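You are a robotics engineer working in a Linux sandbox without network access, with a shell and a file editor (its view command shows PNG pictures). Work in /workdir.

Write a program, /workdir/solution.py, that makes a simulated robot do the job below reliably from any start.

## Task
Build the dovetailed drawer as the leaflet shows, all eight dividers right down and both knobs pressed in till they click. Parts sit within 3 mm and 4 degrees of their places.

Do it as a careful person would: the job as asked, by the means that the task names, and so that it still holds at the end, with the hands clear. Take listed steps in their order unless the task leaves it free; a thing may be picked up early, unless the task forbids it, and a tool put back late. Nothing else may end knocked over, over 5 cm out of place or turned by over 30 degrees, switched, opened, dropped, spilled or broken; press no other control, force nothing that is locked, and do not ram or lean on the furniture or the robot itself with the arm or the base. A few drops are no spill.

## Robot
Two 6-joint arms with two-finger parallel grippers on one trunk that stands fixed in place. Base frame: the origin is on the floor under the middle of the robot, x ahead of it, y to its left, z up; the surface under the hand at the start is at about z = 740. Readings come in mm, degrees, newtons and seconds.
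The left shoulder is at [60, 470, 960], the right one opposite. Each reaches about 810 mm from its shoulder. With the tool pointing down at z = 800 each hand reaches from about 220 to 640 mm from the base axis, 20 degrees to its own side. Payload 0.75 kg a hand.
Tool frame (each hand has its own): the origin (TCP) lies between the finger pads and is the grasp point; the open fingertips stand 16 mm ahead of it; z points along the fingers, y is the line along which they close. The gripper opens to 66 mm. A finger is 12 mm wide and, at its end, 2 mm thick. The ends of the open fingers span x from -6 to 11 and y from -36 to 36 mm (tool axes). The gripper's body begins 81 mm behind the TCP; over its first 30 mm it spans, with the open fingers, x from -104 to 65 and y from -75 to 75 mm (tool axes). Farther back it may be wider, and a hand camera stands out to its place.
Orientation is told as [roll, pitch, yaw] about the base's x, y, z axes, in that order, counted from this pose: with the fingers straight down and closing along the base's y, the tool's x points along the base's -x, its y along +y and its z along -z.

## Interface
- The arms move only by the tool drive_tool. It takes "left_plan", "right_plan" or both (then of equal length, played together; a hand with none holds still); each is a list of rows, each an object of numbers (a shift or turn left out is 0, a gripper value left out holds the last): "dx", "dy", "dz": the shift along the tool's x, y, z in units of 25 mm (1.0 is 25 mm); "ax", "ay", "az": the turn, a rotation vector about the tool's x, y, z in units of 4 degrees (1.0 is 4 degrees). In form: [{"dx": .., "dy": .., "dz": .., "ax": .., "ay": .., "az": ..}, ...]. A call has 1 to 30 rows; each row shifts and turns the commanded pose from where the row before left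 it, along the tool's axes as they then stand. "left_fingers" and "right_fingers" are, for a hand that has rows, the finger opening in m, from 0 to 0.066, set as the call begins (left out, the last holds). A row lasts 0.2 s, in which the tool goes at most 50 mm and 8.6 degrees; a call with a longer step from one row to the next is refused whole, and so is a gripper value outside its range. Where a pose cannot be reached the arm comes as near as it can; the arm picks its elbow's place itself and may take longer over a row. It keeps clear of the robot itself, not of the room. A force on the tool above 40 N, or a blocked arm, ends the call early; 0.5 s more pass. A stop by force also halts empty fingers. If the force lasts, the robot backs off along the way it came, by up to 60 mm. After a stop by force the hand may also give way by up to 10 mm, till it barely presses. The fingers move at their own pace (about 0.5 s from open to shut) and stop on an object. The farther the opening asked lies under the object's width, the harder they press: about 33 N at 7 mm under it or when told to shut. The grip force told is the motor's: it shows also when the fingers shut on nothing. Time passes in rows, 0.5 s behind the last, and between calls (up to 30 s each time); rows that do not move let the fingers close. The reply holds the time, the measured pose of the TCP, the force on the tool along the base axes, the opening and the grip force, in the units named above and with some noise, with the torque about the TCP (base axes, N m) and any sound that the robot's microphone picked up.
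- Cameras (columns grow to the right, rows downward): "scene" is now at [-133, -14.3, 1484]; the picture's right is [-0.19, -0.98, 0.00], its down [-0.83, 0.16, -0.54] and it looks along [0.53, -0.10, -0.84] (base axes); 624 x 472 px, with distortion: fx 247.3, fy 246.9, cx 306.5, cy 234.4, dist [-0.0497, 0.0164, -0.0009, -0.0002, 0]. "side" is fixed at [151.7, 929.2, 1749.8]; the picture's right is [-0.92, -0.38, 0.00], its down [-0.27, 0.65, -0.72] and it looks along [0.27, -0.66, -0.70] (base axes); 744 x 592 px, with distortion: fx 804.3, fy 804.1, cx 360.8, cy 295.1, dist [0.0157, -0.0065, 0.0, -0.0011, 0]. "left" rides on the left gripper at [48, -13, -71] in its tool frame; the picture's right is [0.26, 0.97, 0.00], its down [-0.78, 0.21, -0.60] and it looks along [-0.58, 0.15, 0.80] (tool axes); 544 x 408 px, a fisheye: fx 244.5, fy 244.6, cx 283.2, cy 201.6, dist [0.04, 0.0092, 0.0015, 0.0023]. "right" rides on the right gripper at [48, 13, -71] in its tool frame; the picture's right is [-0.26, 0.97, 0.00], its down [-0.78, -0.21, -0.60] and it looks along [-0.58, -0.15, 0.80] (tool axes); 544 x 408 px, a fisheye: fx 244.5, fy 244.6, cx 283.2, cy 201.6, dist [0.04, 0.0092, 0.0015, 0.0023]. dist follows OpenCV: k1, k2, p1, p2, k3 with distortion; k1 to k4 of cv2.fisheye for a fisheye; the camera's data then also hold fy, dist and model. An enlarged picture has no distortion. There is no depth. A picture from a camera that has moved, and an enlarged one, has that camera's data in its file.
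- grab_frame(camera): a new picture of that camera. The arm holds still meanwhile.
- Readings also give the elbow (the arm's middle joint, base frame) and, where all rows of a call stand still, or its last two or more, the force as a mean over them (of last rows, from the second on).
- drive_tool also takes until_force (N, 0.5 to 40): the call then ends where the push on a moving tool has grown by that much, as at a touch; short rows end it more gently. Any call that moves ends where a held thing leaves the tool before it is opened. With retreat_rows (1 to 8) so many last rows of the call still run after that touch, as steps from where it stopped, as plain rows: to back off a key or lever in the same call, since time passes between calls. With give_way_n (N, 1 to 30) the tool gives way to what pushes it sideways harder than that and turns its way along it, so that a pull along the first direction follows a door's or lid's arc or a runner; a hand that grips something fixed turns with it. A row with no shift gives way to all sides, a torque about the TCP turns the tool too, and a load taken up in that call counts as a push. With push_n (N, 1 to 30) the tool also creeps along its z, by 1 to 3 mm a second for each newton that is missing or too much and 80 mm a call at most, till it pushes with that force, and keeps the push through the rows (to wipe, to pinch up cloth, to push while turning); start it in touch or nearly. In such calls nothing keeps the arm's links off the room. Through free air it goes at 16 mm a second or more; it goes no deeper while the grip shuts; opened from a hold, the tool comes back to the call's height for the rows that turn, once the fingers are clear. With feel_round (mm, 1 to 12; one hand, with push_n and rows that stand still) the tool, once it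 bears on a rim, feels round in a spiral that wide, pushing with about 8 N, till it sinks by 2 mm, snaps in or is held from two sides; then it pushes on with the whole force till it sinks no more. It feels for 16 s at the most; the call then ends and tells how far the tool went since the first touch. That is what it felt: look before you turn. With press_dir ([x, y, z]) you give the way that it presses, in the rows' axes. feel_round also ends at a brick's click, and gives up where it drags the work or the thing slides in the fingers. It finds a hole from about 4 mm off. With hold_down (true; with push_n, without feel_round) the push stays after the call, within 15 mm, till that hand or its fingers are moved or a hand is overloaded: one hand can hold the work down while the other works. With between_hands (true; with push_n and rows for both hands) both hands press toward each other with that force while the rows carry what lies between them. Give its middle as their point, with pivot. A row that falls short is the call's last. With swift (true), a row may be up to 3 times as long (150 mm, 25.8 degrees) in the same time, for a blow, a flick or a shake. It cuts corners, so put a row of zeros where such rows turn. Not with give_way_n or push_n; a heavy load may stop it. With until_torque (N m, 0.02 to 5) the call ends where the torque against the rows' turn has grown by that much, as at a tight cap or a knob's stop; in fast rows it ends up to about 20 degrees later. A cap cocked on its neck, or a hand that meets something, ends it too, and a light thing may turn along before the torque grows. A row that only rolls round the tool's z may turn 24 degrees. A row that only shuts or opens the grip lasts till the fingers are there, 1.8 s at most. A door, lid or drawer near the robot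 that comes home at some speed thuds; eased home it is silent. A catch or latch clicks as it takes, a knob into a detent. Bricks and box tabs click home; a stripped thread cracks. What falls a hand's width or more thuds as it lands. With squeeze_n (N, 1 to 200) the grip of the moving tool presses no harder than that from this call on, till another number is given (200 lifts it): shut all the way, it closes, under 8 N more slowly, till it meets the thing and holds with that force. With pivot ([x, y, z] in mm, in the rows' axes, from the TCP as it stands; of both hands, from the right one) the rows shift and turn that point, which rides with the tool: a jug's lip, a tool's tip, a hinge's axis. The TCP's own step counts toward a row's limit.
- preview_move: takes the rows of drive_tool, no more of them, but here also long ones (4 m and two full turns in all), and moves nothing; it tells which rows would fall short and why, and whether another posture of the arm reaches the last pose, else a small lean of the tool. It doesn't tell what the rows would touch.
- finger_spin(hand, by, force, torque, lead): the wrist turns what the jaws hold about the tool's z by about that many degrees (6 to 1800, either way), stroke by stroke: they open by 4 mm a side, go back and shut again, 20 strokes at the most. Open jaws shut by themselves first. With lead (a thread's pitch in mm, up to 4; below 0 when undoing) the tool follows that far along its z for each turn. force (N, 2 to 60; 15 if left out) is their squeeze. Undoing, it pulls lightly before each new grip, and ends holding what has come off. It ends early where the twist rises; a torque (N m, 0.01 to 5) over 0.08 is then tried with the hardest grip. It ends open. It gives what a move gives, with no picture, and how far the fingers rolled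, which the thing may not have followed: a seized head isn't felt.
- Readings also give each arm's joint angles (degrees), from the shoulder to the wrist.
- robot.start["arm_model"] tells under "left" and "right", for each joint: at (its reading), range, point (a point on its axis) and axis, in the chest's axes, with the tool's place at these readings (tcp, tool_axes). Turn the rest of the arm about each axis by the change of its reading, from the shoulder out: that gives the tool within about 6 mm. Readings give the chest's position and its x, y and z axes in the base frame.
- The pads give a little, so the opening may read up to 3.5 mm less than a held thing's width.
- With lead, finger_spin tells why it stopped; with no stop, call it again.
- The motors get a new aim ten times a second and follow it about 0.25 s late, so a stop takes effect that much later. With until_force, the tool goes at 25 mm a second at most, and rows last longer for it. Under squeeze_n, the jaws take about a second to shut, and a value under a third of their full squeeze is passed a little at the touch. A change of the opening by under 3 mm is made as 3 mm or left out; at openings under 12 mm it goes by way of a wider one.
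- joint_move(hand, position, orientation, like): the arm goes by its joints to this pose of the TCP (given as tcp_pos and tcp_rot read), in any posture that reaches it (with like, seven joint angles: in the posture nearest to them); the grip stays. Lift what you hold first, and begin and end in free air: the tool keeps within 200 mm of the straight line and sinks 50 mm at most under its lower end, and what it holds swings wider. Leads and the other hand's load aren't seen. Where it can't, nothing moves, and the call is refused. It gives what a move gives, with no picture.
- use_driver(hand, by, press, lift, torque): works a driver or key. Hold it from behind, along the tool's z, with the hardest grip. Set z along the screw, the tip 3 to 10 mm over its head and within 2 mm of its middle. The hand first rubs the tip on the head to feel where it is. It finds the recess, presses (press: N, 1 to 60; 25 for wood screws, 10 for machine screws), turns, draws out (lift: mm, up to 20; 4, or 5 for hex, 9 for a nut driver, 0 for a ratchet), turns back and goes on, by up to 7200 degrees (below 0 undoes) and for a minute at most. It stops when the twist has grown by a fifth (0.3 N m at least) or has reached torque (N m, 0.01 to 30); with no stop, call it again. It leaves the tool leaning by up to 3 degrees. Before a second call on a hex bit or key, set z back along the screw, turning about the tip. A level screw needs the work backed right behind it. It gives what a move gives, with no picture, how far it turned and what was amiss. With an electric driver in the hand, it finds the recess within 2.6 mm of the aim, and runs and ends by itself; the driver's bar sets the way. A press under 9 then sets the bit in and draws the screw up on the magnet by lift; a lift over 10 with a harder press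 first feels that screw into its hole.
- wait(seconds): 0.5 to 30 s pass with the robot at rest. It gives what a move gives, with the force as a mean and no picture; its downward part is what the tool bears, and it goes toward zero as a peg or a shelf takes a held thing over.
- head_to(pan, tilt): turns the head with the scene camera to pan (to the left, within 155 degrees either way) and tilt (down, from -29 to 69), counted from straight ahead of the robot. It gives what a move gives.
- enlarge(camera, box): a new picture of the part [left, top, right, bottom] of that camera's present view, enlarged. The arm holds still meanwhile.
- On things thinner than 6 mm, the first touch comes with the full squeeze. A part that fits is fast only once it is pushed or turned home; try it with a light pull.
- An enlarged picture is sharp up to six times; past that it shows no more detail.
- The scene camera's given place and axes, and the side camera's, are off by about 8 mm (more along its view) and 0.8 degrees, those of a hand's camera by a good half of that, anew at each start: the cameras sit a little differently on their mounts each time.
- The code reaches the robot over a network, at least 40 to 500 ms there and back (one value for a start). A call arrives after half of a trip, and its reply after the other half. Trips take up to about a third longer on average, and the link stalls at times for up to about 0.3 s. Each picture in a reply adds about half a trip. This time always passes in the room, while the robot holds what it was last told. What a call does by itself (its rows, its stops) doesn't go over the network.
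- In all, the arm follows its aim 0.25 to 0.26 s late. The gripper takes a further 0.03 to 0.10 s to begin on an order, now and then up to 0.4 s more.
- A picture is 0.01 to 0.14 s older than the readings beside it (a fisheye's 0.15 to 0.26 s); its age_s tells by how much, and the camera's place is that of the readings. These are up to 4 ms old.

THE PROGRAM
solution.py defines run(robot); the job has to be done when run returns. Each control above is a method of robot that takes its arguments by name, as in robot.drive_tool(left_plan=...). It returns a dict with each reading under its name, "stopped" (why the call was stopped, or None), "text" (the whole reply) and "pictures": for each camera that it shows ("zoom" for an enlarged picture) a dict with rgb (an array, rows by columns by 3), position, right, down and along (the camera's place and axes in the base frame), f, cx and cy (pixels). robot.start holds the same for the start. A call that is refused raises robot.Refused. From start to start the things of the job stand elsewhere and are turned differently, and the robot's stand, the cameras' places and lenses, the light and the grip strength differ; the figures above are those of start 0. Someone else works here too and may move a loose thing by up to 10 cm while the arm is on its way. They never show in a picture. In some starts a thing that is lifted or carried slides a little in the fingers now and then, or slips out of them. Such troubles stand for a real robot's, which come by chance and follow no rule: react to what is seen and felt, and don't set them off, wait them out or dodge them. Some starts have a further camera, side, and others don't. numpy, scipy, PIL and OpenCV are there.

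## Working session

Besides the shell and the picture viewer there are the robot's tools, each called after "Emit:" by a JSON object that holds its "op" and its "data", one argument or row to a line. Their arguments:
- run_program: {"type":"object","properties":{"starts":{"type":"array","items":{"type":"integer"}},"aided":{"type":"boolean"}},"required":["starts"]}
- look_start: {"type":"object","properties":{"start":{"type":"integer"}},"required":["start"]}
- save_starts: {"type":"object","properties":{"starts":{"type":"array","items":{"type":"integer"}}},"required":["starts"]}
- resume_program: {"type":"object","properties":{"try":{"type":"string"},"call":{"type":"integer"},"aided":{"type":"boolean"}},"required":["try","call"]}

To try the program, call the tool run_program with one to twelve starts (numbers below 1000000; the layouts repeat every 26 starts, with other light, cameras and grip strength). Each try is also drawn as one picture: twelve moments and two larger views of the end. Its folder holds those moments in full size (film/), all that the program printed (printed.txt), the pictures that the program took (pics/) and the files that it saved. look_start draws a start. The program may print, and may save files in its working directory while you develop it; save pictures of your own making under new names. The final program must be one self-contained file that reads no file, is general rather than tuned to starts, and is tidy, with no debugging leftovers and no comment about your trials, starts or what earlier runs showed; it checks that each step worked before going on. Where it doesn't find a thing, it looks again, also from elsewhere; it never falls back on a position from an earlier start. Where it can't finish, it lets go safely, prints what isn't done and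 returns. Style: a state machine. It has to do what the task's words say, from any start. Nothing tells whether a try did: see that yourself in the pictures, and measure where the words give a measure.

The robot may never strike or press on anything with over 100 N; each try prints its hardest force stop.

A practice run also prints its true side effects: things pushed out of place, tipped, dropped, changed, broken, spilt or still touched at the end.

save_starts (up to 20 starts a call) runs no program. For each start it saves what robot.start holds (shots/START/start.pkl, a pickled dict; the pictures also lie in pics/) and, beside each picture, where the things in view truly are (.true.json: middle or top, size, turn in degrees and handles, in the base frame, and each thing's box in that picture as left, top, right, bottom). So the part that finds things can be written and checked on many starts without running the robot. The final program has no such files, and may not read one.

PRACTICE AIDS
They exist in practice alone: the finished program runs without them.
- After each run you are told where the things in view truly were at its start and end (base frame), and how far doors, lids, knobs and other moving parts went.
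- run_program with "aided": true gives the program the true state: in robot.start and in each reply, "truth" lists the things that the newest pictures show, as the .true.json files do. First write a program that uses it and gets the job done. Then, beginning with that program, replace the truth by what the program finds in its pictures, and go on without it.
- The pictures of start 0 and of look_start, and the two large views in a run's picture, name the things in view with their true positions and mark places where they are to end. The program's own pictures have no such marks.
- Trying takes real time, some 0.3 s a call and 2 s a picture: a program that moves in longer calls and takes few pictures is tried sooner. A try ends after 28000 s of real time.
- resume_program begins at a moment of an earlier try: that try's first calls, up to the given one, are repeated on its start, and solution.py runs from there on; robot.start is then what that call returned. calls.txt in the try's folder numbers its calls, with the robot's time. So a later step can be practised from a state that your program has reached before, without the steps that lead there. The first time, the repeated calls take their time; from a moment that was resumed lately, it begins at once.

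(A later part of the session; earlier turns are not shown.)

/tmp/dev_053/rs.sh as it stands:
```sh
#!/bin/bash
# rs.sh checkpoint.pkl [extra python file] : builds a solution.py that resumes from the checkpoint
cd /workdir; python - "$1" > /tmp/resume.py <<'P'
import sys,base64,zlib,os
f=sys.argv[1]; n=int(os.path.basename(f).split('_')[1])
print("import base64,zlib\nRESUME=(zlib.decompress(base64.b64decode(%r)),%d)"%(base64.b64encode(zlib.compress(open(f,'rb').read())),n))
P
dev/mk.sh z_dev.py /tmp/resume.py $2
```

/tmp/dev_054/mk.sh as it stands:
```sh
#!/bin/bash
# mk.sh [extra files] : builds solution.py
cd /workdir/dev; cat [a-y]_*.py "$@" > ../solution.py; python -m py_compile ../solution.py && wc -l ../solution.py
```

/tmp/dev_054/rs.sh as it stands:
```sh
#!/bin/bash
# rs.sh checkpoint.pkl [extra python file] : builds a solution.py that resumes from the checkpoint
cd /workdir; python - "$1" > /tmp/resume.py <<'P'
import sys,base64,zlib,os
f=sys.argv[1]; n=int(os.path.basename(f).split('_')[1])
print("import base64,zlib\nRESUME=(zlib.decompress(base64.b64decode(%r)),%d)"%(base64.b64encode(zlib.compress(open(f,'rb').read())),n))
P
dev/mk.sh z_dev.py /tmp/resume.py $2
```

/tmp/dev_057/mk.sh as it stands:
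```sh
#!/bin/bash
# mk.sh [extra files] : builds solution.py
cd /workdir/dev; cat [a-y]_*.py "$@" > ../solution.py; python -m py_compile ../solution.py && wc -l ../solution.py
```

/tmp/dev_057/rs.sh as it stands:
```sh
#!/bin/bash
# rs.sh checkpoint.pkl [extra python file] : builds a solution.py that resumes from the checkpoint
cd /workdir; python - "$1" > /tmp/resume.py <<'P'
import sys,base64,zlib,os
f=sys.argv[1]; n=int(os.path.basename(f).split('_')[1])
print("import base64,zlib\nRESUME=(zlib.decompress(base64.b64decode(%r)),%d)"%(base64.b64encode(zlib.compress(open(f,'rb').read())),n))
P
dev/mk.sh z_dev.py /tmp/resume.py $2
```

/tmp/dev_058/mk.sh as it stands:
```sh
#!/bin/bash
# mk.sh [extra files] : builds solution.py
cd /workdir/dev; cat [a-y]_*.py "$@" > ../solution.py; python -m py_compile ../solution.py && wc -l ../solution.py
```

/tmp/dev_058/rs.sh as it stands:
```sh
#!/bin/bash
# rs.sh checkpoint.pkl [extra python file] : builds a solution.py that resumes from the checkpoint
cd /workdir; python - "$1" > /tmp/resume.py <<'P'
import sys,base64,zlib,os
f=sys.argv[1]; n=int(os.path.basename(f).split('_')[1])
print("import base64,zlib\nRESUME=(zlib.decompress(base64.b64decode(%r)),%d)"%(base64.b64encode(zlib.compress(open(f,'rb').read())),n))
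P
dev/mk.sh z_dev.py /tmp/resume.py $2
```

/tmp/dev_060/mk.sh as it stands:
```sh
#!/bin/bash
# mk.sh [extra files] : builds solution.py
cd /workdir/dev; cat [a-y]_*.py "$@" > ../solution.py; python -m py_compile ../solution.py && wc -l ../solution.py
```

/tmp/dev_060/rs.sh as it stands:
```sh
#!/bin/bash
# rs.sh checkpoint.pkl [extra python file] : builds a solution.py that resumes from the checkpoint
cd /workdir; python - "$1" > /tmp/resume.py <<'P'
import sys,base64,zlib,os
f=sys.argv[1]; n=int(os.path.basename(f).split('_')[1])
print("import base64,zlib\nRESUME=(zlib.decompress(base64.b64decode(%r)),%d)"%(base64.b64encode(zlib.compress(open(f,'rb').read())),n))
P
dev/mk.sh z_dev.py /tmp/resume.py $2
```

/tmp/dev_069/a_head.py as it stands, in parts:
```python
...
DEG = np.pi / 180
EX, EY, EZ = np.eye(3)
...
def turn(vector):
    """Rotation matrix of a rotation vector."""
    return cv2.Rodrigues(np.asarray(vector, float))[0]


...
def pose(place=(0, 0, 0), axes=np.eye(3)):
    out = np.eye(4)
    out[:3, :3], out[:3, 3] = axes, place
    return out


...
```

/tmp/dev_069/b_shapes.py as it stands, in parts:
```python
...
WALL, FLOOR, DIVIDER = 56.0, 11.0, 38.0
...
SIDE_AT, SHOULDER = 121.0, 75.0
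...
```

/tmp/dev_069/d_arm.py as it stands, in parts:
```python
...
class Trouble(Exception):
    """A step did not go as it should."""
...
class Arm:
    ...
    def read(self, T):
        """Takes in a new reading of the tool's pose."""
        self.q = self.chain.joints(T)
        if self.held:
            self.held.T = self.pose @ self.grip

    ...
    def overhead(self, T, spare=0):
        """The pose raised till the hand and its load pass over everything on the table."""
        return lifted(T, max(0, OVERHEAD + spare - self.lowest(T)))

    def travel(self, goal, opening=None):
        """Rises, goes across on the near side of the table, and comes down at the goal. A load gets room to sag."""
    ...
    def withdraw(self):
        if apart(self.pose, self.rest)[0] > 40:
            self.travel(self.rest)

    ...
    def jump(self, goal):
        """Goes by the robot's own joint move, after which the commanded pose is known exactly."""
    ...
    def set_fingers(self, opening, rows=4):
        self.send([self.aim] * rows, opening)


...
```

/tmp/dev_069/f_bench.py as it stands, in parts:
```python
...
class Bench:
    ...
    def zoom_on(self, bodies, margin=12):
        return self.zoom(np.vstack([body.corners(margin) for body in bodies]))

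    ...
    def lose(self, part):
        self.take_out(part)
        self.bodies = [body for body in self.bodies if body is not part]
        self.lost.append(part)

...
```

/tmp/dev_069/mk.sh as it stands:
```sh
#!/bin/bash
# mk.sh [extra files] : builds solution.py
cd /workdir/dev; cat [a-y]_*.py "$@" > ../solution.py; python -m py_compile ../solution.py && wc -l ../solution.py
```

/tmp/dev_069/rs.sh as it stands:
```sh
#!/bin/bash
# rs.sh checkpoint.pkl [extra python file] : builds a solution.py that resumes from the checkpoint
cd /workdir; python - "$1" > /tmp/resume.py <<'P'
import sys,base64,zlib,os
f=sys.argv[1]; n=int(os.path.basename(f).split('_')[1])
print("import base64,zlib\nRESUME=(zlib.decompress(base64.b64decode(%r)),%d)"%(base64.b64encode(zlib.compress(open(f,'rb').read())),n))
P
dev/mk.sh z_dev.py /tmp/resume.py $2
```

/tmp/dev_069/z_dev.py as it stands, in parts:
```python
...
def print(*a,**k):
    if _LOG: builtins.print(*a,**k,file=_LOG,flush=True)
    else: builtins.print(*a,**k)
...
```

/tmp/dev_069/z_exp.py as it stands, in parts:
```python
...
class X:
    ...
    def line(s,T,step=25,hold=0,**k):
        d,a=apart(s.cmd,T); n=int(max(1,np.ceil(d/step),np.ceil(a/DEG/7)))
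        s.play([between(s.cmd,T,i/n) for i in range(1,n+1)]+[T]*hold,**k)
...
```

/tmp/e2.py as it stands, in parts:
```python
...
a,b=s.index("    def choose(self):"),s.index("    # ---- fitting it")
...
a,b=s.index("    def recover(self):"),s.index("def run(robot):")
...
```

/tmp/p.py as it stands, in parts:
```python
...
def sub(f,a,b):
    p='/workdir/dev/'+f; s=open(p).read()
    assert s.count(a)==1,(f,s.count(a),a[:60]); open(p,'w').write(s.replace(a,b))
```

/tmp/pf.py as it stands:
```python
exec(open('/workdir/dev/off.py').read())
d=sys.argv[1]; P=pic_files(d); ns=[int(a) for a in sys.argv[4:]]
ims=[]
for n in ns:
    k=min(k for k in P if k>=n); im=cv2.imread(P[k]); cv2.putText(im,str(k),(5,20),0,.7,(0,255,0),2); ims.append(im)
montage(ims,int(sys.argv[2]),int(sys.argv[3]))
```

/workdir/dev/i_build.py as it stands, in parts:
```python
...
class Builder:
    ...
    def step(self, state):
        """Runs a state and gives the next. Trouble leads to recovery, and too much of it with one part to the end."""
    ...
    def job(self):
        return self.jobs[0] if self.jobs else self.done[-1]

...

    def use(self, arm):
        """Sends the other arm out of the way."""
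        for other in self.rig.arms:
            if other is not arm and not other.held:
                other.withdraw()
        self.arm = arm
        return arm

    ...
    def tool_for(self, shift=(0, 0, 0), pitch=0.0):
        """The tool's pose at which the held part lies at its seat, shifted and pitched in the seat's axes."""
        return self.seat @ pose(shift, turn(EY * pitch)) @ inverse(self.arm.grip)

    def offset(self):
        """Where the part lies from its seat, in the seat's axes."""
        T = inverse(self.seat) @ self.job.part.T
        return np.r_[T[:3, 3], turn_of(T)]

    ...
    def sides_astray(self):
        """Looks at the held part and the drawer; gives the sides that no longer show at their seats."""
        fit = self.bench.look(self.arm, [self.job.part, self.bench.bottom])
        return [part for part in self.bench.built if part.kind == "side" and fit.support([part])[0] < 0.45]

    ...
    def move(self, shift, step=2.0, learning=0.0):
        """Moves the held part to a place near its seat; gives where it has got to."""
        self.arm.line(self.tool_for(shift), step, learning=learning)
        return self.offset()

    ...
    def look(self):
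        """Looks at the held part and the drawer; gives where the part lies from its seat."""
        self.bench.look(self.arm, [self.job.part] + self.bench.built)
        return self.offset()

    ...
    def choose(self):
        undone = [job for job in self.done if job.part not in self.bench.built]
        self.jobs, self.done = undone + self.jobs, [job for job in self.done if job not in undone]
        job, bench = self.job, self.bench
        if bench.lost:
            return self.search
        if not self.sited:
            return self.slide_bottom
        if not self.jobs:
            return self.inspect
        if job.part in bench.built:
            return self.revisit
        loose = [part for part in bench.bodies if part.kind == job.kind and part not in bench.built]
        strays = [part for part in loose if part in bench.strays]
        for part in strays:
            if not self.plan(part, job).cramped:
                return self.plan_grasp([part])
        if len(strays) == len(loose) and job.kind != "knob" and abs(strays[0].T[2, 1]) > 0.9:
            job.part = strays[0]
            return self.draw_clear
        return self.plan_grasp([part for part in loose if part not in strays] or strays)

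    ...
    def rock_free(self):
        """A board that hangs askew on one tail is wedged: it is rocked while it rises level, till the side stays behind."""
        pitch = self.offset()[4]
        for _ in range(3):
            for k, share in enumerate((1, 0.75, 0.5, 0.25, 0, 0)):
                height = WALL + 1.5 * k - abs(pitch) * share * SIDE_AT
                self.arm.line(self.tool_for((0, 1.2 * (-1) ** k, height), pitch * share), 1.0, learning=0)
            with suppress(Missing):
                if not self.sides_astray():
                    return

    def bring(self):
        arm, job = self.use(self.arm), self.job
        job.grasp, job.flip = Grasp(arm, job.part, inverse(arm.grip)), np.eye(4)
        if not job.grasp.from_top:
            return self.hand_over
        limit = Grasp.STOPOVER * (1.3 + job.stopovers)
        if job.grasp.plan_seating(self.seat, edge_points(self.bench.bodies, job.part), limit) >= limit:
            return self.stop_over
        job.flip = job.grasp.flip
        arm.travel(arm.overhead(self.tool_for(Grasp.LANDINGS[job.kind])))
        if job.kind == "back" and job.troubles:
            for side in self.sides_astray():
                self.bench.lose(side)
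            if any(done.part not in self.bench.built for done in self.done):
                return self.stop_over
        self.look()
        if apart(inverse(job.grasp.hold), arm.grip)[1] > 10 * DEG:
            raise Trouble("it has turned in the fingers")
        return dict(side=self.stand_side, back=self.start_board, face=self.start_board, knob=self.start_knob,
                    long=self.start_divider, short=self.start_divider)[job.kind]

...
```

```bash
cd /workdir; cut -c1-200 runs/074_start202/log.txt | head -44
```

```text
  move 157 l 10 miss [ 0.3 -0.8 -0.0  0.1 -0.1  0.2] F [-2.0  1.0 -7.0] w 15.7  off [ 1.8  0.4 55.0 -0.1 -3.2  0.2]
  move 158 l 2 miss [ 1.0 -0.3 -0.8  0.1  0.1  0.3] F [  9.0 -12.0  -4.0] w 15.7  off [ 3.1 -0.0 54.2 -0.1 -3.4  0.3]
  move 159 l 10 miss [ 2.7  0.5  4.9 -0.2  0.1  0.0] F [ 10.0 -11.0  -1.0] w 15.7  off [ 1.4 -0.2 50.8  0.2 -0.1  0.0]
  look 159 corr [-1.0 -0.2  0.2 -0.1  0.0  0.0] sup 0.80 0.72 part 0.79/357 pl 0.73 foc 0.66 grip [ 0.6  0.0 -0.1  0.1 -2.8  0.1]  off [ 4.4 -0.1 50.1  0.2 -3.0 -0.1] 3s
  move 162 l 11 miss [-0.1  0.4 -0.8  0.3 -0.0  0.3] F [ -0.0   1.0 -10.0] w 15.7  off [ 4.3 -1.0 54.2 -0.3 -3.2  0.3]
  move 163 l 1 miss [ 0.5  0.4 -0.4  0.2  0.0  0.4] F [  9.0 -13.0  -6.0] w 15.7  off [ 4.4 -0.9 54.6 -0.2 -3.3  0.4]
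  move 164 l 10 miss [ 1.9  0.3  5.0 -0.0 -0.0  0.7] F [  8.0 -10.0  -0.0] w 15.7  off [ 3.1 -0.5 51.0  0.0  0.0  0.7]
  look 164 corr [-0.6 -0.3  0.0 -0.1  0.1 -0.1] sup 0.82 0.71 part 0.81/393 pl 0.74 foc 0.66 grip [ 0.4  0.1  0.0 -0.1 -3.0 -0.1]  off [ 4.6  0.7 49.8  0.2 -3.1  0.2] 3s
the back: forced
[166] recover the back t=336 real=19
  move 167 l 8 miss [-0.5  0.2  0.6 -0.0  0.1  0.4] F [-8.0 11.0 -2.0] w 15.7  off [ 0.5  0.8 50.1  0.0 -3.1  0.4]
  move 168 l 4 miss [-0.3  0.8 -1.4  0.1  0.5  0.4] F [  9.0 -14.0  -6.0] w 15.7  off [ 0.5 -2.3 51.1 -0.2 -2.7  0.4]
  move 169 l 4 miss [ 0.6  0.6  1.4  0.0  0.0  0.5] F [-1.0  2.0 -7.0] w 15.7  off [-0.6  0.4 57.2 -0.0 -1.6  0.5]
  move 170 l 4 miss [ 0.0  1.6 -0.8 -0.1  0.3  0.4] F [  8.0 -12.0  -4.0] w 15.7  off [-0.0 -2.9 57.9  0.0 -1.1  0.4]
  move 171 l 4 miss [-0.4  0.3  1.0  0.1  0.0  0.4] F [-0.0  0.0 -8.0] w 15.7  off [ 0.3  0.7 63.0 -0.1  0.0  0.4]
  move 172 l 3 miss [ 0.6  1.9 -0.9  0.1  0.2 -0.0] F [  8.0 -13.0  -3.0] w 15.7  off [-0.7 -3.0 62.5 -0.1 -0.2 -0.0]
  look 172 corr [-0.6 -0.5  0.0 -0.0  0.1 -0.1] sup 0.80 0.73 part 0.81/359 pl 0.77 foc 0.60 grip [ 0.1 -0.0 -0.1 -0.0 -0.2  0.0]  off [-1.3 -1.4 62.5 -0.1 -0.5 -0.6] 3s
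  move 175 l 2 miss [ 0.2  1.3 -0.8 -0.1  0.2  0.3] F [-2.0  0.0 -8.0] w 15.7  off [-1.6 -2.7 80.4 -0.1 -0.8 -0.3]
[176] bring the back t=352 real=34
  move 177 l 7 miss [-1.2 -0.7  0.6 -0.1  0.0 -0.0] F [ 2.0 -2.0  3.0] w 15.7  off [ 1.4 -9.4 80.6  0.1 -0.1 -0.0]
  look 177 corr [-0.3 -0.1 -0.4 -0.0  0.1 -0.1] sup 0.77 0.73 part 0.82/360 pl 0.75 foc 0.60 grip [ 0.1 -0.0 -0.1  0.0  0.0  0.0]  off [ 1.9 -9.3 80.3  0.1 -0.2 -0.1] 3s
  look 179 corr [-0.3  0.2 -0.5  0.1  0.0 -0.0] sup 0.78 0.74 part 0.81/359 pl 0.75 foc 0.67 grip [-0.0 -0.0 -0.0  0.1  0.0  0.0]  off [ 2.1 -9.6 79.8 -0.0 -0.2 -0.1] 3s
[181] start_board the back t=354 real=41
  move 182 l 3 miss [-0.0  0.1 -1.6  0.3  0.1 -0.1] F [-6.0 10.0  1.0] w 15.7  off [ 0.1 -5.2 64.4 -0.3 -0.1 -0.1]
  look 182 corr [-0.5 -0.2 -0.0 -0.0  0.1 -0.0] sup 0.79 0.75 part 0.83/384 pl 0.76 foc 0.67 grip [-0.1 -0.0  0.1 -0.0 -0.1 -0.0]  off [ 0.9 -5.1 64.2 -0.3 -0.3 -0.2] 3s
  move 185 l 7 miss [ 0.0  0.5  0.7  0.1  0.2 -0.2] F [-6.0 10.0  0.0] w 15.7  off [ 0.1 -1.1 59.1 -0.2 -0.2 -0.2]
  move 186 l 9 miss [ 0.1  0.5  0.9 -0.0 -0.0  0.1] F [ 2.0 -2.0  4.0] w 15.7  off [-0.2 -0.7 46.9  0.0  0.0  0.1]
  look 186 corr [-0.6 -0.1  0.2 -0.1  0.1 -0.0] sup 0.79 0.72 part 0.80/384 pl 0.76 foc 0.67 grip [-0.2 -0.0  0.1 -0.1  0.5 -0.0]  off [ 0.2 -0.7 47.1  0.2  0.4  0.0] 3s
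[188] lower_board the back t=365 real=53
  move 189 l 3 miss [-0.7  0.6  0.2  0.0 -0.2 -0.2] F [ 1.0 -1.0  3.0] w 15.7  off [ 0.5 -1.1 36.3 -0.0  0.2 -0.2]
  move 190 l 3 miss [ 0.1  0.5 -0.4  0.0 -0.0 -0.0] F [ 2.0 -3.0  3.0] w 15.7  off [-0.2 -1.0 25.6 -0.0  0.0 -0.0]
  move 191 l 3 miss [ 0.1  0.7 -0.7  0.1  0.1 -0.1] F [ 0.0 -2.0  3.0] w 15.7  off [-0.2 -1.2 16.3 -0.1 -0.0 -0.1]
  move 192 l 5 miss [-0.1 -1.4 -1.1 -0.2 -0.0 -0.3] F [  8.0 -13.0  -6.0] w 15.7  off [ 0.3 -3.2 15.9  0.2  0.0 -0.3]
  move 193 l 3 miss [ 0.4 -0.0 -0.9  0.2  0.1  0.0] F [-4.0  6.0  0.0] w 15.7  off [-0.3 -2.1 16.1 -0.2 -0.0  0.0]
  move 194 l 3 miss [-0.2 -0.1 -0.6  0.1  0.0 -0.1] F [ 2.0 -2.0  2.0] w 15.7  off [ 0.2 -1.9  5.4 -0.1 -0.0 -0.1]
  move 195 l 3 miss [-0.5 -0.2  1.1  0.1  0.1 -0.1] F [ 2.0 -3.0  5.0] w 15.7  off [ 0.5 -1.8 -0.9 -0.1 -0.1 -0.1]
  move 196 l 6 miss [ 0.5  1.2 -0.2  0.0  0.0  0.1] F [-7.0 13.0  4.0] w 15.7  off [-0.7  1.8 -1.2 -0.0 -0.0  0.1]
  look 196 corr [-0.6 -0.4  0.4 -0.1  0.0 -0.0] sup 0.85 0.81 part 0.84/370 pl 0.77 foc 0.78 grip [ 0.1 -0.0 -0.2 -0.1 -0.3  0.0]  off [-0.2  0.4 -0.8  0.2 -0.4 -0.3] 3s
[198] release the back t=380 real=70
  move 200 l 6 miss [ 0.5 -1.0  1.5 -0.5 -0.3  0.1] F [-0.0 -0.0 -6.0] w 37.7 
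[200] check the back t=385 real=73
  look 200 corr [-0.2  0.4  0.2  0.0 -0.0  0.1] sup 0.83 0.80 part 0.87/392 pl 0.74 foc 0.76  2s
checked the back [-0.7  0.0 -0.2  0.3 -0.1 -0.3] [-0.3 -0.0]  -> None
END real 76
```

```bash
cd /workdir; python - <<'E'
exec(open('/tmp/p.py').read())
sub('i_build.py','(0, 1.2 * (-1) ** k, height)','(0, 0.4 + (-1) ** k, height)')
E
cat > /tmp/xr.py <<'E'
STOP=lambda b,s: any(j.kind=='back' for j in b.done) or b.rig.robot.n>600
def PATCH(b,state):
    def wedge():
        for along in (4,5):
            for shift in (b.offset()[0], along):
                b.arm.line(b.tool_for((shift, -0.2, WALL - 1), -7 / SIDE_AT), 1.0, learning=0)
            b.move((along, -0.2, WALL - 12), 1.5); b.look()
        b.move((6, -3, WALL - 13), 1.5)
        b.arm.line(b.arm.overhead(b.arm.planned,25), 10, learning=0)
        b.bench.zoom_on(b.bench.built,60)
        b.arm.withdraw()
        b.bench.zoom_on(b.bench.built,200)
        raise Trouble('forced')
    b.step(wedge)
    return b.bring
E
dev/rs.sh runs/071_start202/ck_0156_catch_second_tail.pkl /tmp/xr.py
```

```text
2667 ../solution.py
```

Emit:
{"op": "resume_program", "data": {
  "try": "071_start202",
  "call": 156
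}}

```text
start 202: the program ran to its end; ended at 634 s after 127 calls; force stops 0; side effects: drawer side1 is still touched; picture: runs/075_start202/film.png
truly, at the start (base frame, mm): oak drawer bottom middle [432.0, -37.0, 745.0], turned 36.0 degrees; dovetailed side middle [540.0, 143.0, 768.0], turned -94.0 degrees; dovetailed side middle [580.0, -210.0, 768.0], turned 79.0 degrees; ash back board middle [511.0, 376.0, 768.0], turned -14.0 degrees; walnut face board middle [545.0, -500.0, 768.0], turned -176.0 degrees; long divider middle [511.0, 282.0, 767.0], turned -12.0 degrees; long divider middle [504.0, 247.0, 767.0], turned -12.0 degrees; long divider middle [497.0, 213.0, 767.0], turned -12.0 degrees; short divider middle [408.0, -277.0, 767.0], turned 4.0 degrees; short divider middle [411.0, -312.0, 767.0], turned 4.0 degrees; short divider middle [413.0, -346.0, 767.0], turned 4.0 degrees; short divider middle [415.0, -381.0, 767.0], turned 4.0 degrees; short divider middle [417.0, -416.0, 767.0], turned 4.0 degrees; turned knob middle [716.0, -304.0, 760.0], turned -70.0 degrees; turned knob middle [736.0, -361.0, 760.0], turned -70.0 degrees; wide grooved holder middle [413.0, -346.0, 749.0], turned -86.0 degrees
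truly, at the end (base frame, mm): oak drawer bottom middle [322.0, 10.0, 745.0], turned 25.0 degrees; dovetailed side middle [455.0, 90.0, 746.0], turned -168.0 degrees; dovetailed side middle [213.0, -40.0, 768.0], turned 24.0 degrees; ash back board middle [369.0, 125.0, 778.0], turned 1.0 degrees; walnut face board middle [545.0, -500.0, 768.0], turned -176.0 degrees; long divider middle [511.0, 282.0, 767.0], turned -12.0 degrees; long divider middle [504.0, 247.0, 767.0], turned -12.0 degrees; long divider middle [497.0, 213.0, 767.0], turned -12.0 degrees; short divider middle [408.0, -277.0, 767.0], turned 4.0 degrees; short divider middle [411.0, -312.0, 767.0], turned 4.0 degrees; short divider middle [413.0, -346.0, 767.0], turned 4.0 degrees; short divider middle [415.0, -381.0, 767.0], turned 4.0 degrees; short divider middle [417.0, -416.0, 767.0], turned 4.0 degrees; turned knob middle [716.0, -304.0, 760.0], turned -70.0 degrees; turned knob middle [736.0, -361.0, 760.0], turned -70.0 degrees; wide grooved holder middle [413.0, -346.0, 749.0], turned -86.0 degrees
END real 370 left 12 [('the back', 13)]
```

```bash
cd /workdir; grep -v "^  move\|^  look" runs/075_start202/log.txt | cut -c1-160 | head -70
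```

```text
the back: forced
[172] bring the back t=354 real=42
the back: the bottom is not where it should be
[176] recover the back t=365 real=55
[178] bring the back t=370 real=58
the back: the bottom is not where it should be
[181] recover the back t=372 real=62
[183] survey the back t=376 real=65
[188] bring the back t=386 real=88
the back: the bottom is not where it should be
[192] recover the back t=410 real=106
[194] bring the back t=414 real=108
the back: the bottom is not where it should be
[197] recover the back t=416 real=113
[199] stop_over the back t=420 real=115
[206] choose the back t=441 real=138
[206] reach the back t=441 real=140
  grasp left tilt 0 at 20 open 38/38 cost 0.4 drop 0 top True inner True unseen True
[210] take the back t=446 real=147
[214] lift the back t=454 real=154
[217] bring the back t=457 real=161
the back: the bottom is not where it should be
[221] recover the back t=468 real=175
[223] survey the back t=472 real=179
[228] bring the back t=482 real=204
the back: the bottom is not where it should be
[232] recover the back t=505 real=222
[234] bring the back t=508 real=224
the back: the bottom is not where it should be
[237] recover the back t=510 real=228
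[239] bring the back t=514 real=230
the back: the bottom is not where it should be
[242] recover the back t=516 real=235
[244] survey the back t=520 real=237
[249] bring the back t=530 real=261
the back: the bottom is not where it should be
[253] recover the back t=554 real=280
[255] bring the back t=558 real=282
the back: the bottom is not where it should be
[258] recover the back t=560 real=286
[260] stop_over the back t=563 real=288
[267] choose the back t=584 real=306
[267] reach the back t=584 real=308
  grasp left tilt 0 at 20 open 38/38 cost 0.4 drop 0 top True inner True unseen True
the back: the back is not where it should be
[271] recover the back t=589 real=314
[274] survey the back t=595 real=317
[278] choose the back t=600 real=335
[278] search the back t=600 real=335
   fallen back 0.66 [ 371.7  129.8  768.6] [ 0.8 -0.8 -5.5]
the back: the long_holder is not where it should be
[282] give_up the back t=629 real=366
Not done: the back, the face, knob 1, knob 2, long divider 1, long divider 2, long divider 3, short divider 1, short divider 2, short divider 3, short divider 4
END real 370
```

```bash
cd /workdir; python /tmp/pf.py runs/075_start202 3 520 167 170 172 175 184 185 
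```

```text
(no output)
```

View /workdir/pics/m.png

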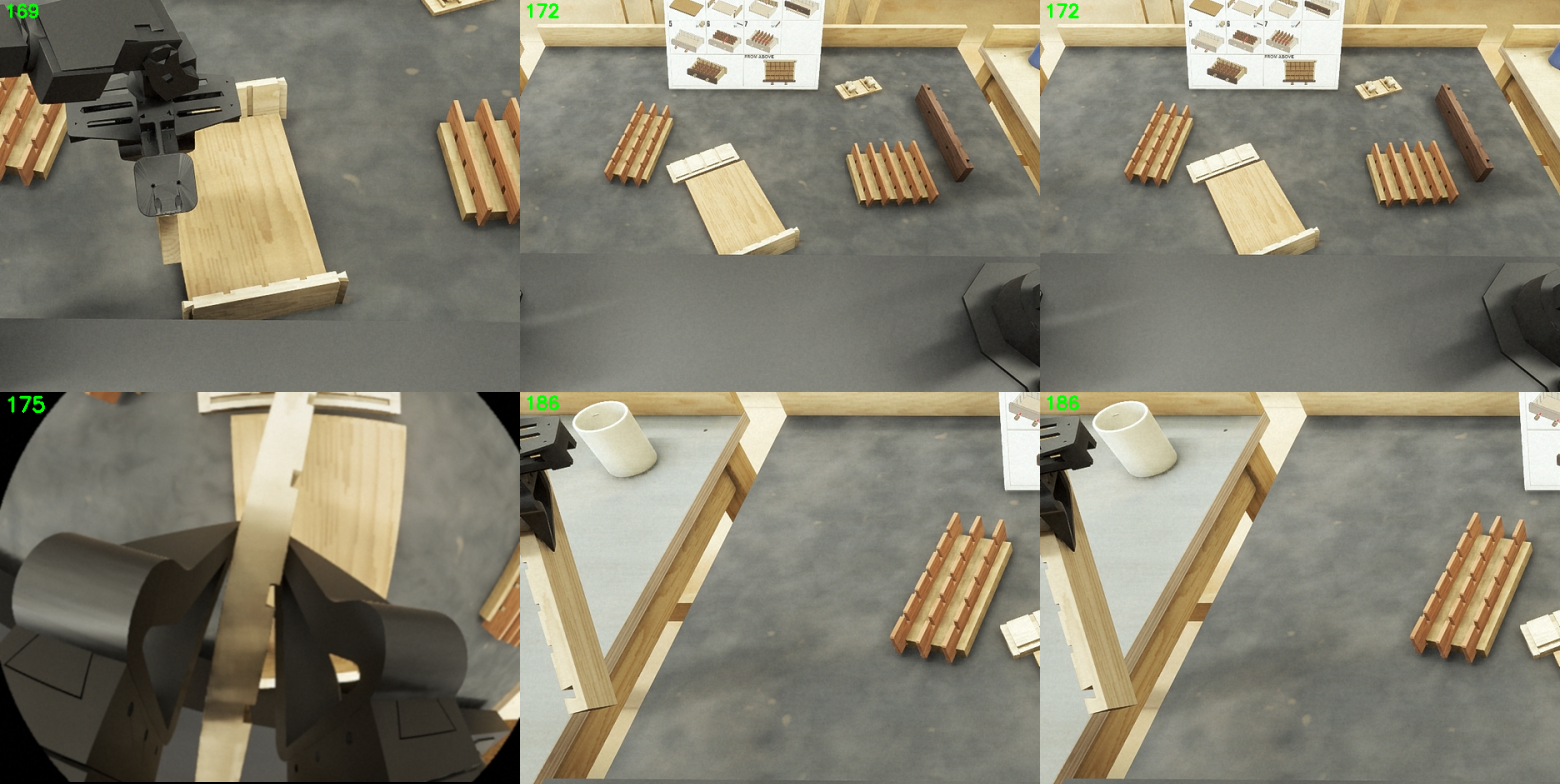

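```bash
cd /workdir; cat > /tmp/xr.py <<'E'
STOP=lambda b,s: any(j.kind=='back' for j in b.done) or b.rig.robot.n>500
def PATCH(b,state):
    side=b.done[0].part; hold=b.done[0].grasp.hold; arm=b.use(b.done[0].grasp.arm)
    T=side.T@hold
    arm.travel(arm.overhead(T),30); arm.jump(arm.planned); arm.line(T,6); arm.set_fingers(0)
    arm.line(pose(-side.T[:3,1]*35)@T,5)
    arm.line(side.T@pose((10,-45,12),turn(EX*25*DEG))@hold,5)
    arm.set_fingers(66); arm.line(arm.overhead(arm.planned),10)
    b.job.troubles=1
    return state
E
dev/rs.sh runs/071_start202/ck_0130_choose.pkl /tmp/xr.py
```

```text
2662 ../solution.py
```

Emit:
{"op": "resume_program", "data": {
  "try": "071_start202",
  "call": 130
}}

```text
start 202: the program ran to its end; ended at 866 s after 215 calls; force stops 0; side effects: none; picture: runs/076_start202/film.png
truly, at the start (base frame, mm): oak drawer bottom middle [432.0, -37.0, 745.0], turned 36.0 degrees; dovetailed side middle [540.0, 143.0, 768.0], turned -94.0 degrees; dovetailed side middle [580.0, -210.0, 768.0], turned 79.0 degrees; ash back board middle [511.0, 376.0, 768.0], turned -14.0 degrees; walnut face board middle [545.0, -500.0, 768.0], turned -176.0 degrees; long divider middle [511.0, 282.0, 767.0], turned -12.0 degrees; long divider middle [504.0, 247.0, 767.0], turned -12.0 degrees; long divider middle [497.0, 213.0, 767.0], turned -12.0 degrees; short divider middle [408.0, -277.0, 767.0], turned 4.0 degrees; short divider middle [411.0, -312.0, 767.0], turned 4.0 degrees; short divider middle [413.0, -346.0, 767.0], turned 4.0 degrees; short divider middle [415.0, -381.0, 767.0], turned 4.0 degrees; short divider middle [417.0, -416.0, 767.0], turned 4.0 degrees; turned knob middle [716.0, -304.0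, 760.0], turned -70.0 degrees; turned knob middle [736.0, -361.0, 760.0], turned -70.0 degrees; wide grooved holder middle [413.0, -346.0, 749.0], turned -86.0 degrees
truly, at the end (base frame, mm): oak drawer bottom middle [370.0, -12.0, 745.0], turned 8.0 degrees; dovetailed side middle [318.0, -151.0, 768.0], turned -89.0 degrees; dovetailed side middle [244.0, -30.0, 768.0], turned 13.0 degrees; ash back board middle [359.0, 119.0, 748.0], turned 12.0 degrees; walnut face board middle [545.0, -500.0, 768.0], turned -176.0 degrees; long divider middle [511.0, 282.0, 767.0], turned -12.0 degrees; long divider middle [504.0, 247.0, 767.0], turned -12.0 degrees; long divider middle [497.0, 213.0, 767.0], turned -12.0 degrees; short divider middle [408.0, -277.0, 767.0], turned 4.0 degrees; short divider middle [411.0, -312.0, 767.0], turned 4.0 degrees; short divider middle [413.0, -346.0, 767.0], turned 4.0 degrees; short divider middle [415.0, -381.0, 767.0], turned 4.0 degrees; short divider middle [417.0, -416.0, 767.0], turned 4.0 degrees; turned knob middle [716.0, -304.0, 760.0], turned -70.0 degrees; turned knob middle [736.0, -361.0, 760.0], turned -70.0 degrees; wide grooved holder middle [413.0, -346.0, 749.0], turned -86.0 degrees
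END real 610 left 13 [('the far side', 13), ('the back', 1)]
```

```bash
cd /workdir; grep -v "^  move\|^  look" runs/076_start202/log.txt | cut -c1-160 | head -70
```

```text
[138] choose the back t=289 real=11
[138] reach the back t=289 real=12
  grasp left tilt 0 at 20 open 38/38 cost 0.4 drop 0 top True inner True unseen True
[142] take the back t=298 real=18
[146] lift the back t=306 real=23
[149] bring the back t=308 real=27
[153] stop_over the back t=318 real=37
[164] choose the back t=350 real=62
[164] search the far side t=350 real=62
   fallen side 0.45 [ 539.9   11.6  743.6] [ 96.8   1.4 -90.3]
   fallen side 0.42 [ 531.9   11.1  752.3] [ 97.7   0.3 -89.4]
the far side: the fallen side is not to be seen
[168] recover the far side t=367 real=86
[170] survey the far side t=380 real=90
[174] choose the far side t=385 real=106
[174] search the far side t=385 real=106
   fallen side 0.60 [ 529.0   50.7  749.9] [98.6 -0.6 90.6]
   fallen side 0.57 [ 530.9   50.9  747.4] [ 98.0   0.1 -89.7]
[178] choose the far side t=410 real=131
[178] search the far side t=410 real=131
   fallen back 0.87 [ 372.3  105.8  775.7] [-0.1 -2.6 -0.0]
   fallen back 0.85 [ 373.2  106.0  774.1] [-0.1 -2.5 -0.0]
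[183] choose the far side t=435 real=157
[183] draw_clear the far side t=435 real=158
[192] search the far side t=459 real=170
   fallen side 0.65 [ 528.0   54.0  748.1] [ 97.4   0.1  90.3]
   fallen side 0.65 [ 528.3   54.0  747.7] [ 97.2   0.2  90.2]
[197] choose the far side t=478 real=195
[197] draw_clear the far side t=478 real=196
[206] search the far side t=501 real=210
   fallen side 0.55 [ 530.6   67.6  747.5] [95.5 -0.2 90.1]
   fallen side 0.54 [ 529.5   67.7  748.5] [ 95.2   0.0 -89.6]
[211] choose the far side t=520 real=237
[211] reach the far side t=520 real=239
  grasp left tilt -20 at -20 open 66/66 cost 48.7 drop 0 top False inner False unseen False
[215] take the far side t=539 real=250
[219] lift the far side t=548 real=257
[222] bring the far side t=550 real=263
[222] hand_over the far side t=550 real=263
[224] reach the far side t=558 real=271
  grasp right tilt 45 at -20 open 34/34 cost 8.8 drop 0 top True inner True unseen True
[229] take the far side t=571 real=284
[237] bring the far side t=589 real=299
the far side: the bottom is not where it should be
[242] recover the far side t=605 real=313
[244] stop_over the far side t=609 real=315
[251] choose the far side t=628 real=330
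[251] reach the far side t=628 real=331
  grasp right tilt 30 at -20 open 34/34 cost 4.0 drop 0 top True inner True unseen True
[255] take the far side t=632 real=336
[259] lift the far side t=640 real=341
[262] bring the far side t=643 real=346
the far side: the bottom is not where it should be
[265] recover the far side t=650 real=353
[267] survey the far side t=654 real=355
[271] bring the far side t=660 real=375
the far side: the bottom is not where it should be
[274] recover the far side t=680 real=390
[276] bring the far side t=683 real=393
the far side: the bottom is not where it should be
[279] recover the far side t=685 real=397
[281] bring the far side t=689 real=399
the far side: the bottom is not where it should be
[284] recover the far side t=691 real=403
[286] survey the far side t=695 real=406
[290] bring the far side t=701 real=426
the far side: the bottom is not where it should be
[293] recover the far side t=720 real=446
[295] bring the far side t=724 real=449
the far side: the bottom is not where it should be
```

```bash
cd /workdir; python - <<'E'
exec(open('/tmp/p.py').read())
f='i_build.py'
sub(f,'''        undone = [job for job in self.done if job.part not in self.bench.built]
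        self.jobs, self.done = undone + self.jobs, [job for job in self.done if job not in undone]
        job, bench = self.job, self.bench
''','''        while self.undone():
            self.jobs.insert(0, self.done.pop())
        job, bench = self.job, self.bench
''')
sub(f,'''        if job.kind == "back" and job.troubles:
            for side in self.sides_astray():
                self.bench.lose(side)
            if any(done.part not in self.bench.built for done in self.done):
                return self.stop_over
''','''        if job.troubles and job.kind in ("side", "back"):
            for side in self.sides_astray():
                self.bench.lose(side)
        if self.undone():
            return self.stop_over
''')
sub(f,'''    def use(self, arm):
''','''    def undone(self):
        """Whether a part that was at its seat has left it."""
        return any(job.part not in self.bench.built for job in self.done)

    def use(self, arm):
''')
E
grep -n "def choose" -A22 dev/i_build.py
```

```text
214:    def choose(self):
215-        while self.undone():
216-            self.jobs.insert(0, self.done.pop())
217-        job, bench = self.job, self.bench
218-        if bench.lost:
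219-            return self.search
220-        if not self.sited:
221-            return self.slide_bottom
222-        if not self.jobs:
223-            return self.inspect
224-        if job.part in bench.built:
225-            return self.revisit
226-        loose = [part for part in bench.bodies if part.kind == job.kind and part not in bench.built]
227-        strays = [part for part in loose if part in bench.strays]
228-        for part in strays:
229-            if not self.plan(part, job).cramped:
230-                return self.plan_grasp([part])
231-        if len(strays) == len(loose) and job.kind != "knob" and abs(strays[0].T[2, 1]) > 0.9:
232-            job.part = strays[0]
233-            return self.draw_clear
234-        return self.plan_grasp([part for part in loose if part not in strays] or strays)
235-
236-    def draw_clear(self):
```

```bash
cd /workdir; cat > /tmp/xr.py <<'E'
STOP=lambda b,s: any(j.kind=='back' for j in b.done) or b.rig.robot.n>480
def PATCH(b,state):
    b.jobs.insert(1,b.done.pop()); print([j.name for j in b.jobs[:4]], b.done)
    return state
E
dev/rs.sh runs/076_start202/ck_0237_bring.pkl /tmp/xr.py
```

```text
2660 ../solution.py
```

Emit:
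{"op": "resume_program", "data": {
  "try": "076_start202",
  "call": 237
}}

```text
start 202: the program ran to its end; ended at 1037 s after 204 calls; force stops 0; side effects: none; picture: runs/077_start202/film.png
truly, at the start (base frame, mm): oak drawer bottom middle [432.0, -37.0, 745.0], turned 36.0 degrees; dovetailed side middle [540.0, 143.0, 768.0], turned -94.0 degrees; dovetailed side middle [580.0, -210.0, 768.0], turned 79.0 degrees; ash back board middle [511.0, 376.0, 768.0], turned -14.0 degrees; walnut face board middle [545.0, -500.0, 768.0], turned -176.0 degrees; long divider middle [511.0, 282.0, 767.0], turned -12.0 degrees; long divider middle [504.0, 247.0, 767.0], turned -12.0 degrees; long divider middle [497.0, 213.0, 767.0], turned -12.0 degrees; short divider middle [408.0, -277.0, 767.0], turned 4.0 degrees; short divider middle [411.0, -312.0, 767.0], turned 4.0 degrees; short divider middle [413.0, -346.0, 767.0], turned 4.0 degrees; short divider middle [415.0, -381.0, 767.0], turned 4.0 degrees; short divider middle [417.0, -416.0, 767.0], turned 4.0 degrees; turned knob middle [716.0, -304.0, 760.0], turned -70.0 degrees; turned knob middle [736.0, -361.0, 760.0], turned -70.0 degrees; wide grooved holder middle [413.0, -346.0, 749.0], turned -86.0 degrees
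truly, at the end (base frame, mm): oak drawer bottom middle [355.0, -15.0, 745.0], turned 8.0 degrees; dovetailed side middle [475.0, 2.0, 768.0], turned -172.0 degrees; dovetailed side middle [235.0, -32.0, 768.0], turned 8.0 degrees; ash back board middle [343.0, 68.0, 768.0], turned -172.0 degrees; walnut face board middle [545.0, -500.0, 768.0], turned -176.0 degrees; long divider middle [511.0, 282.0, 767.0], turned -12.0 degrees; long divider middle [504.0, 247.0, 767.0], turned -12.0 degrees; long divider middle [497.0, 213.0, 767.0], turned -12.0 degrees; short divider middle [408.0, -277.0, 767.0], turned 4.0 degrees; short divider middle [411.0, -312.0, 767.0], turned 4.0 degrees; short divider middle [413.0, -346.0, 767.0], turned 4.0 degrees; short divider middle [415.0, -381.0, 767.0], turned 4.0 degrees; short divider middle [417.0, -416.0, 767.0], turned 4.0 degrees; turned knob middle [716.0, -304.0, 760.0], turned -70.0 degrees; turned knob middle [736.0, -361.0, 760.0], turned -70.0 degrees; narrow grooved holder middle [504.0, 247.0, 749.0], turned -102.0 degrees
END real 414 left 11 [('the far side', 5), ('the back', 3)]
```

```bash
cd /workdir; grep -v "^  move\|^  look" runs/077_start202/log.txt | cut -c1-130 | head -80
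```

```text
['the far side', 'the near side', 'the back', 'the face'] []
[237] bring the far side t=589 real=0
[244] stand_side the far side t=604 real=17
the far side: the bottom is not where it should be
[247] recover the far side t=610 real=22
[250] stop_over the far side t=617 real=26
[256] choose the far side t=634 real=38
[256] search the far side t=634 real=38
   fallen side 0.74 [239.5 -24.2 776.3] [-77.5   0.1  -0.4]
   fallen side 0.71 [243.9 -24.9 768.8] [-77.6  -0.2   0.3]
[261] choose the far side t=653 real=64
[261] reach the far side t=653 real=66
  grasp right tilt 30 at -20 open 34/34 cost 4.1 drop 0 top True inner True unseen True
[265] take the far side t=668 real=74
[269] lift the far side t=677 real=79
[272] bring the far side t=679 real=84
[277] stand_side the far side t=686 real=94
[286] release the far side t=706 real=109
[288] check the far side t=709 real=111
checked the far side [-0.5 -9.5  0.0  0.0  0.0  0.2] [ 0.0  0.0]  -> push_wall
[290] push_wall the far side t=709 real=113
[300] check the far side t=738 real=129
checked the far side [-0.0  0.4  0.0  0.0  0.0 -0.1] [ 0.0  0.0]  -> None
[302] choose the near side t=738 real=132
[302] reach the near side t=738 real=133
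  grasp right tilt 0 at 20 open 34/34 cost 0.4 drop 0 top True inner True unseen False
[307] take the near side t=754 real=144
[311] lift the near side t=762 real=150
[315] bring the near side t=767 real=157
[318] stand_side the near side t=771 real=162
[326] release the near side t=784 real=173
[328] check the near side t=788 real=175
checked the near side [ 0.8 -6.9  0.0  0.0  0.0 -0.2] [ 0.0  0.0]  -> push_wall
[330] push_wall the near side t=788 real=178
[340] check the near side t=814 real=195
checked the near side [ 1.2 -1.1  0.0  0.0  0.0  0.8] [ 0.0  0.0]  -> slide_side
[342] slide_side the near side t=814 real=198
[352] push_wall the near side t=832 real=211
[361] check the near side t=849 real=223
checked the near side [ 0.3  0.3  0.0  0.0  0.0 -0.0] [ 0.0  0.0]  -> None
[363] choose the back t=849 real=226
[363] reach the back t=849 real=228
  grasp left tilt -5 at 20 open 38/38 cost 0.4 drop 0 top True inner True unseen True
the back: the back is not where it should be
[368] recover the back t=865 real=239
[371] survey the back t=871 real=241
[375] choose the back t=876 real=258
[375] search the back t=876 real=258
   fallen back 0.91 [ 357.6  122.4  754.1] [ 11.4   0.6 -91.1]
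   fallen back 0.89 [ 361.6  123.3  747.3] [ 11.4  -0.0 -91.3]
[379] choose the back t=900 real=282
[379] reach the back t=900 real=285
  grasp left tilt 0 at 20 open 66/66 cost 77.2 drop 0 top False inner True unseen False
[383] take the back t=918 real=294
[389] lift the back t=930 real=301
[392] bring the back t=932 real=307
[392] hand_over the back t=932 real=307
[396] reach the back t=952 real=326
  grasp right tilt -5 at 59 open 30/38 cost 9.7 drop 0 top True inner True unseen False
[401] take the back t=965 real=339
[411] bring the back t=989 real=364
[417] start_board the back t=1000 real=377
[427] lower_board the back t=1017 real=394
[437] release the back t=1031 real=410
[439] check the back t=1036 real=412
checked the back [-0.0 -0.7  0.3 -0.4 -0.1 -0.1] [ 0.1  0.4]  -> None
END real 414
```

```bash
cd /workdir; dev/mk.sh; python /tmp/unused.py; python -m py_compile solution.py; diff /tmp/solution_069.py solution.py; cp solution.py /tmp/solution_078.py; rm -rf /tmp/dev_078; cp -r dev /tmp/dev_078; awk '{ if (length($0)>m) m=length($0) } END {print m}' solution.py; cat runs/070_start203/printed.txt
```

```text
2505 ../solution.py
def run
def __len__
attr never read []
132 []
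["# A board's frame lies in the middle of its underside, with x along it and y toward its grooves.", '# The normal points away from the face that is seen (of an outline) or lit (of a crease).', "# Shift and tilt of the arm's foot, joint offsets, sag of the links, shift and turn of the tool.", '# The wrist would flip over on that way, so the joints go evenly instead.', '# Things that stand on the table by themselves, each followed by what it carries.', '# Parts that have fallen or were set down: strays lie anyhow at a known place, lost ones are yet to be found.', "# The height of the fingertips in the part's frame, and their places along it, between grooves and notches.", '# Where the part comes down, as seen from its seat.', '# The lower corner of a leaning fingertip has to stay above the rails of the tray.', '# A shallower hold leaves more room between the long dividers.', '# ---- helpers', '# ---- making ready', '# ---- fetching a part', '# ---- fitting it', '# ---- checking it, and pushing it home', '# ---- ending, and getting out of trouble']
1797a1798,1801
>     def undone(self):
>         """Whether a part that was at its seat has left it."""
>         return any(job.part not in self.bench.built for job in self.done)
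> 
1828a1833,1837
>     def tails_taken(self):
>         """How many tails the part has taken, if it is a board."""
>         over_tails = self.job.kind in ("back", "face") and np.linalg.norm(self.offset()[:2]) < 8
>         return over_tails * np.count_nonzero(self.end_heights() < WALL - 4)
> 
1830,1832c1839,1845
<         """Whether the part is a board that has taken both tails; lifting it then would lift the drawer."""
<         return (self.job.kind in ("back", "face") and np.linalg.norm(self.offset()[:2]) < 8
<                 and self.end_heights().max() < WALL - 4)
---
>         """Whether the part has taken both tails; lifting it then would lift the drawer."""
>         return self.tails_taken() == 2
> 
>     def sides_astray(self):
>         """Looks at the held part and the drawer; gives the sides that no longer show at their seats."""
>         fit = self.bench.look(self.arm, [self.job.part, self.bench.bottom])
>         return [part for part in self.bench.built if part.kind == "side" and fit.support([part])[0] < 0.45]
1933a1947,1948
>         while self.undone():
>             self.jobs.insert(0, self.done.pop())
2034a2050,2051
>         if self.tails_taken() == 1:
>             self.rock_free()
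2036a2054,2064
>     def rock_free(self):
>         """A board that hangs askew on one tail is wedged: it is rocked while it rises level, till the side stays behind."""
>         pitch = self.offset()[4]
>         for _ in range(3):
>             for k, share in enumerate((1, 0.75, 0.5, 0.25, 0, 0)):
>                 height = WALL + 1.5 * k - abs(pitch) * share * SIDE_AT
>                 self.arm.line(self.tool_for((0, 0.4 + (-1) ** k, height), pitch * share), 1.0, learning=0)
>             with suppress(Missing):
>                 if not self.sides_astray():
>                     return
> 
2046a2075,2079
>         if job.troubles and job.kind in ("side", "back"):
>             for side in self.sides_astray():
>                 self.bench.lose(side)
>         if self.undone():
>             return self.stop_over
2123c2156
<         along = (0, 1.5, -1.5)[self.job.troubles % 3]
---
>         along = (0, 0, 0, 1.2, -1.2)[self.job.troubles % 5]
2132,2135c2165,2167
<         """Where the sides stand a little too far apart, the board draws the one that it has caught to the other."""
<         for along in (2, 4, -2):
<             first, second = self.end_heights()
<             if min(first, second) > WALL - 3:
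---
>         """The side that the board has caught leans with it, while the free end is tried at places along the other tail."""
>         for along in (0, 2.5, -1.5, 4):
>             if not self.tails_taken():
2137,2140c2169,2176
<             toward = np.sign(second - first)
<             for shift in (self.offset()[0], toward * along):
<                 self.arm.line(self.tool_for((shift, -0.2, WALL - 1), -toward * 7 / SIDE_AT), 1.0, learning=0)
<             self.move((toward * along, -0.2, WALL - 10), 1.5)
---
>             toward, aim = np.sign(np.diff(self.end_heights())[0]), self.offset()[0]
>             for _ in range(4):
>                 self.arm.line(self.tool_for((aim, -0.2, WALL - 1), -toward * 7 / SIDE_AT), 1.0, learning=0)
>                 miss = self.offset()[0] - toward * along
>                 if abs(miss) < 0.7:
>                     break
>                 aim -= 0.9 * miss
>             self.move((aim, -0.2, WALL - 10), 1.5)
2299c2335,2336
<         wall, height, roll = (bench.built[1], 8, 9) if part.kind == "side" else (part, 28, 32)
---
>         far_side = max(bench.built, key=lambda body: body.place[0, 3])
>         wall, height, roll = (far_side, 8, 9) if part.kind == "side" else (part, 28, 32)
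132
The drawer is built.
```

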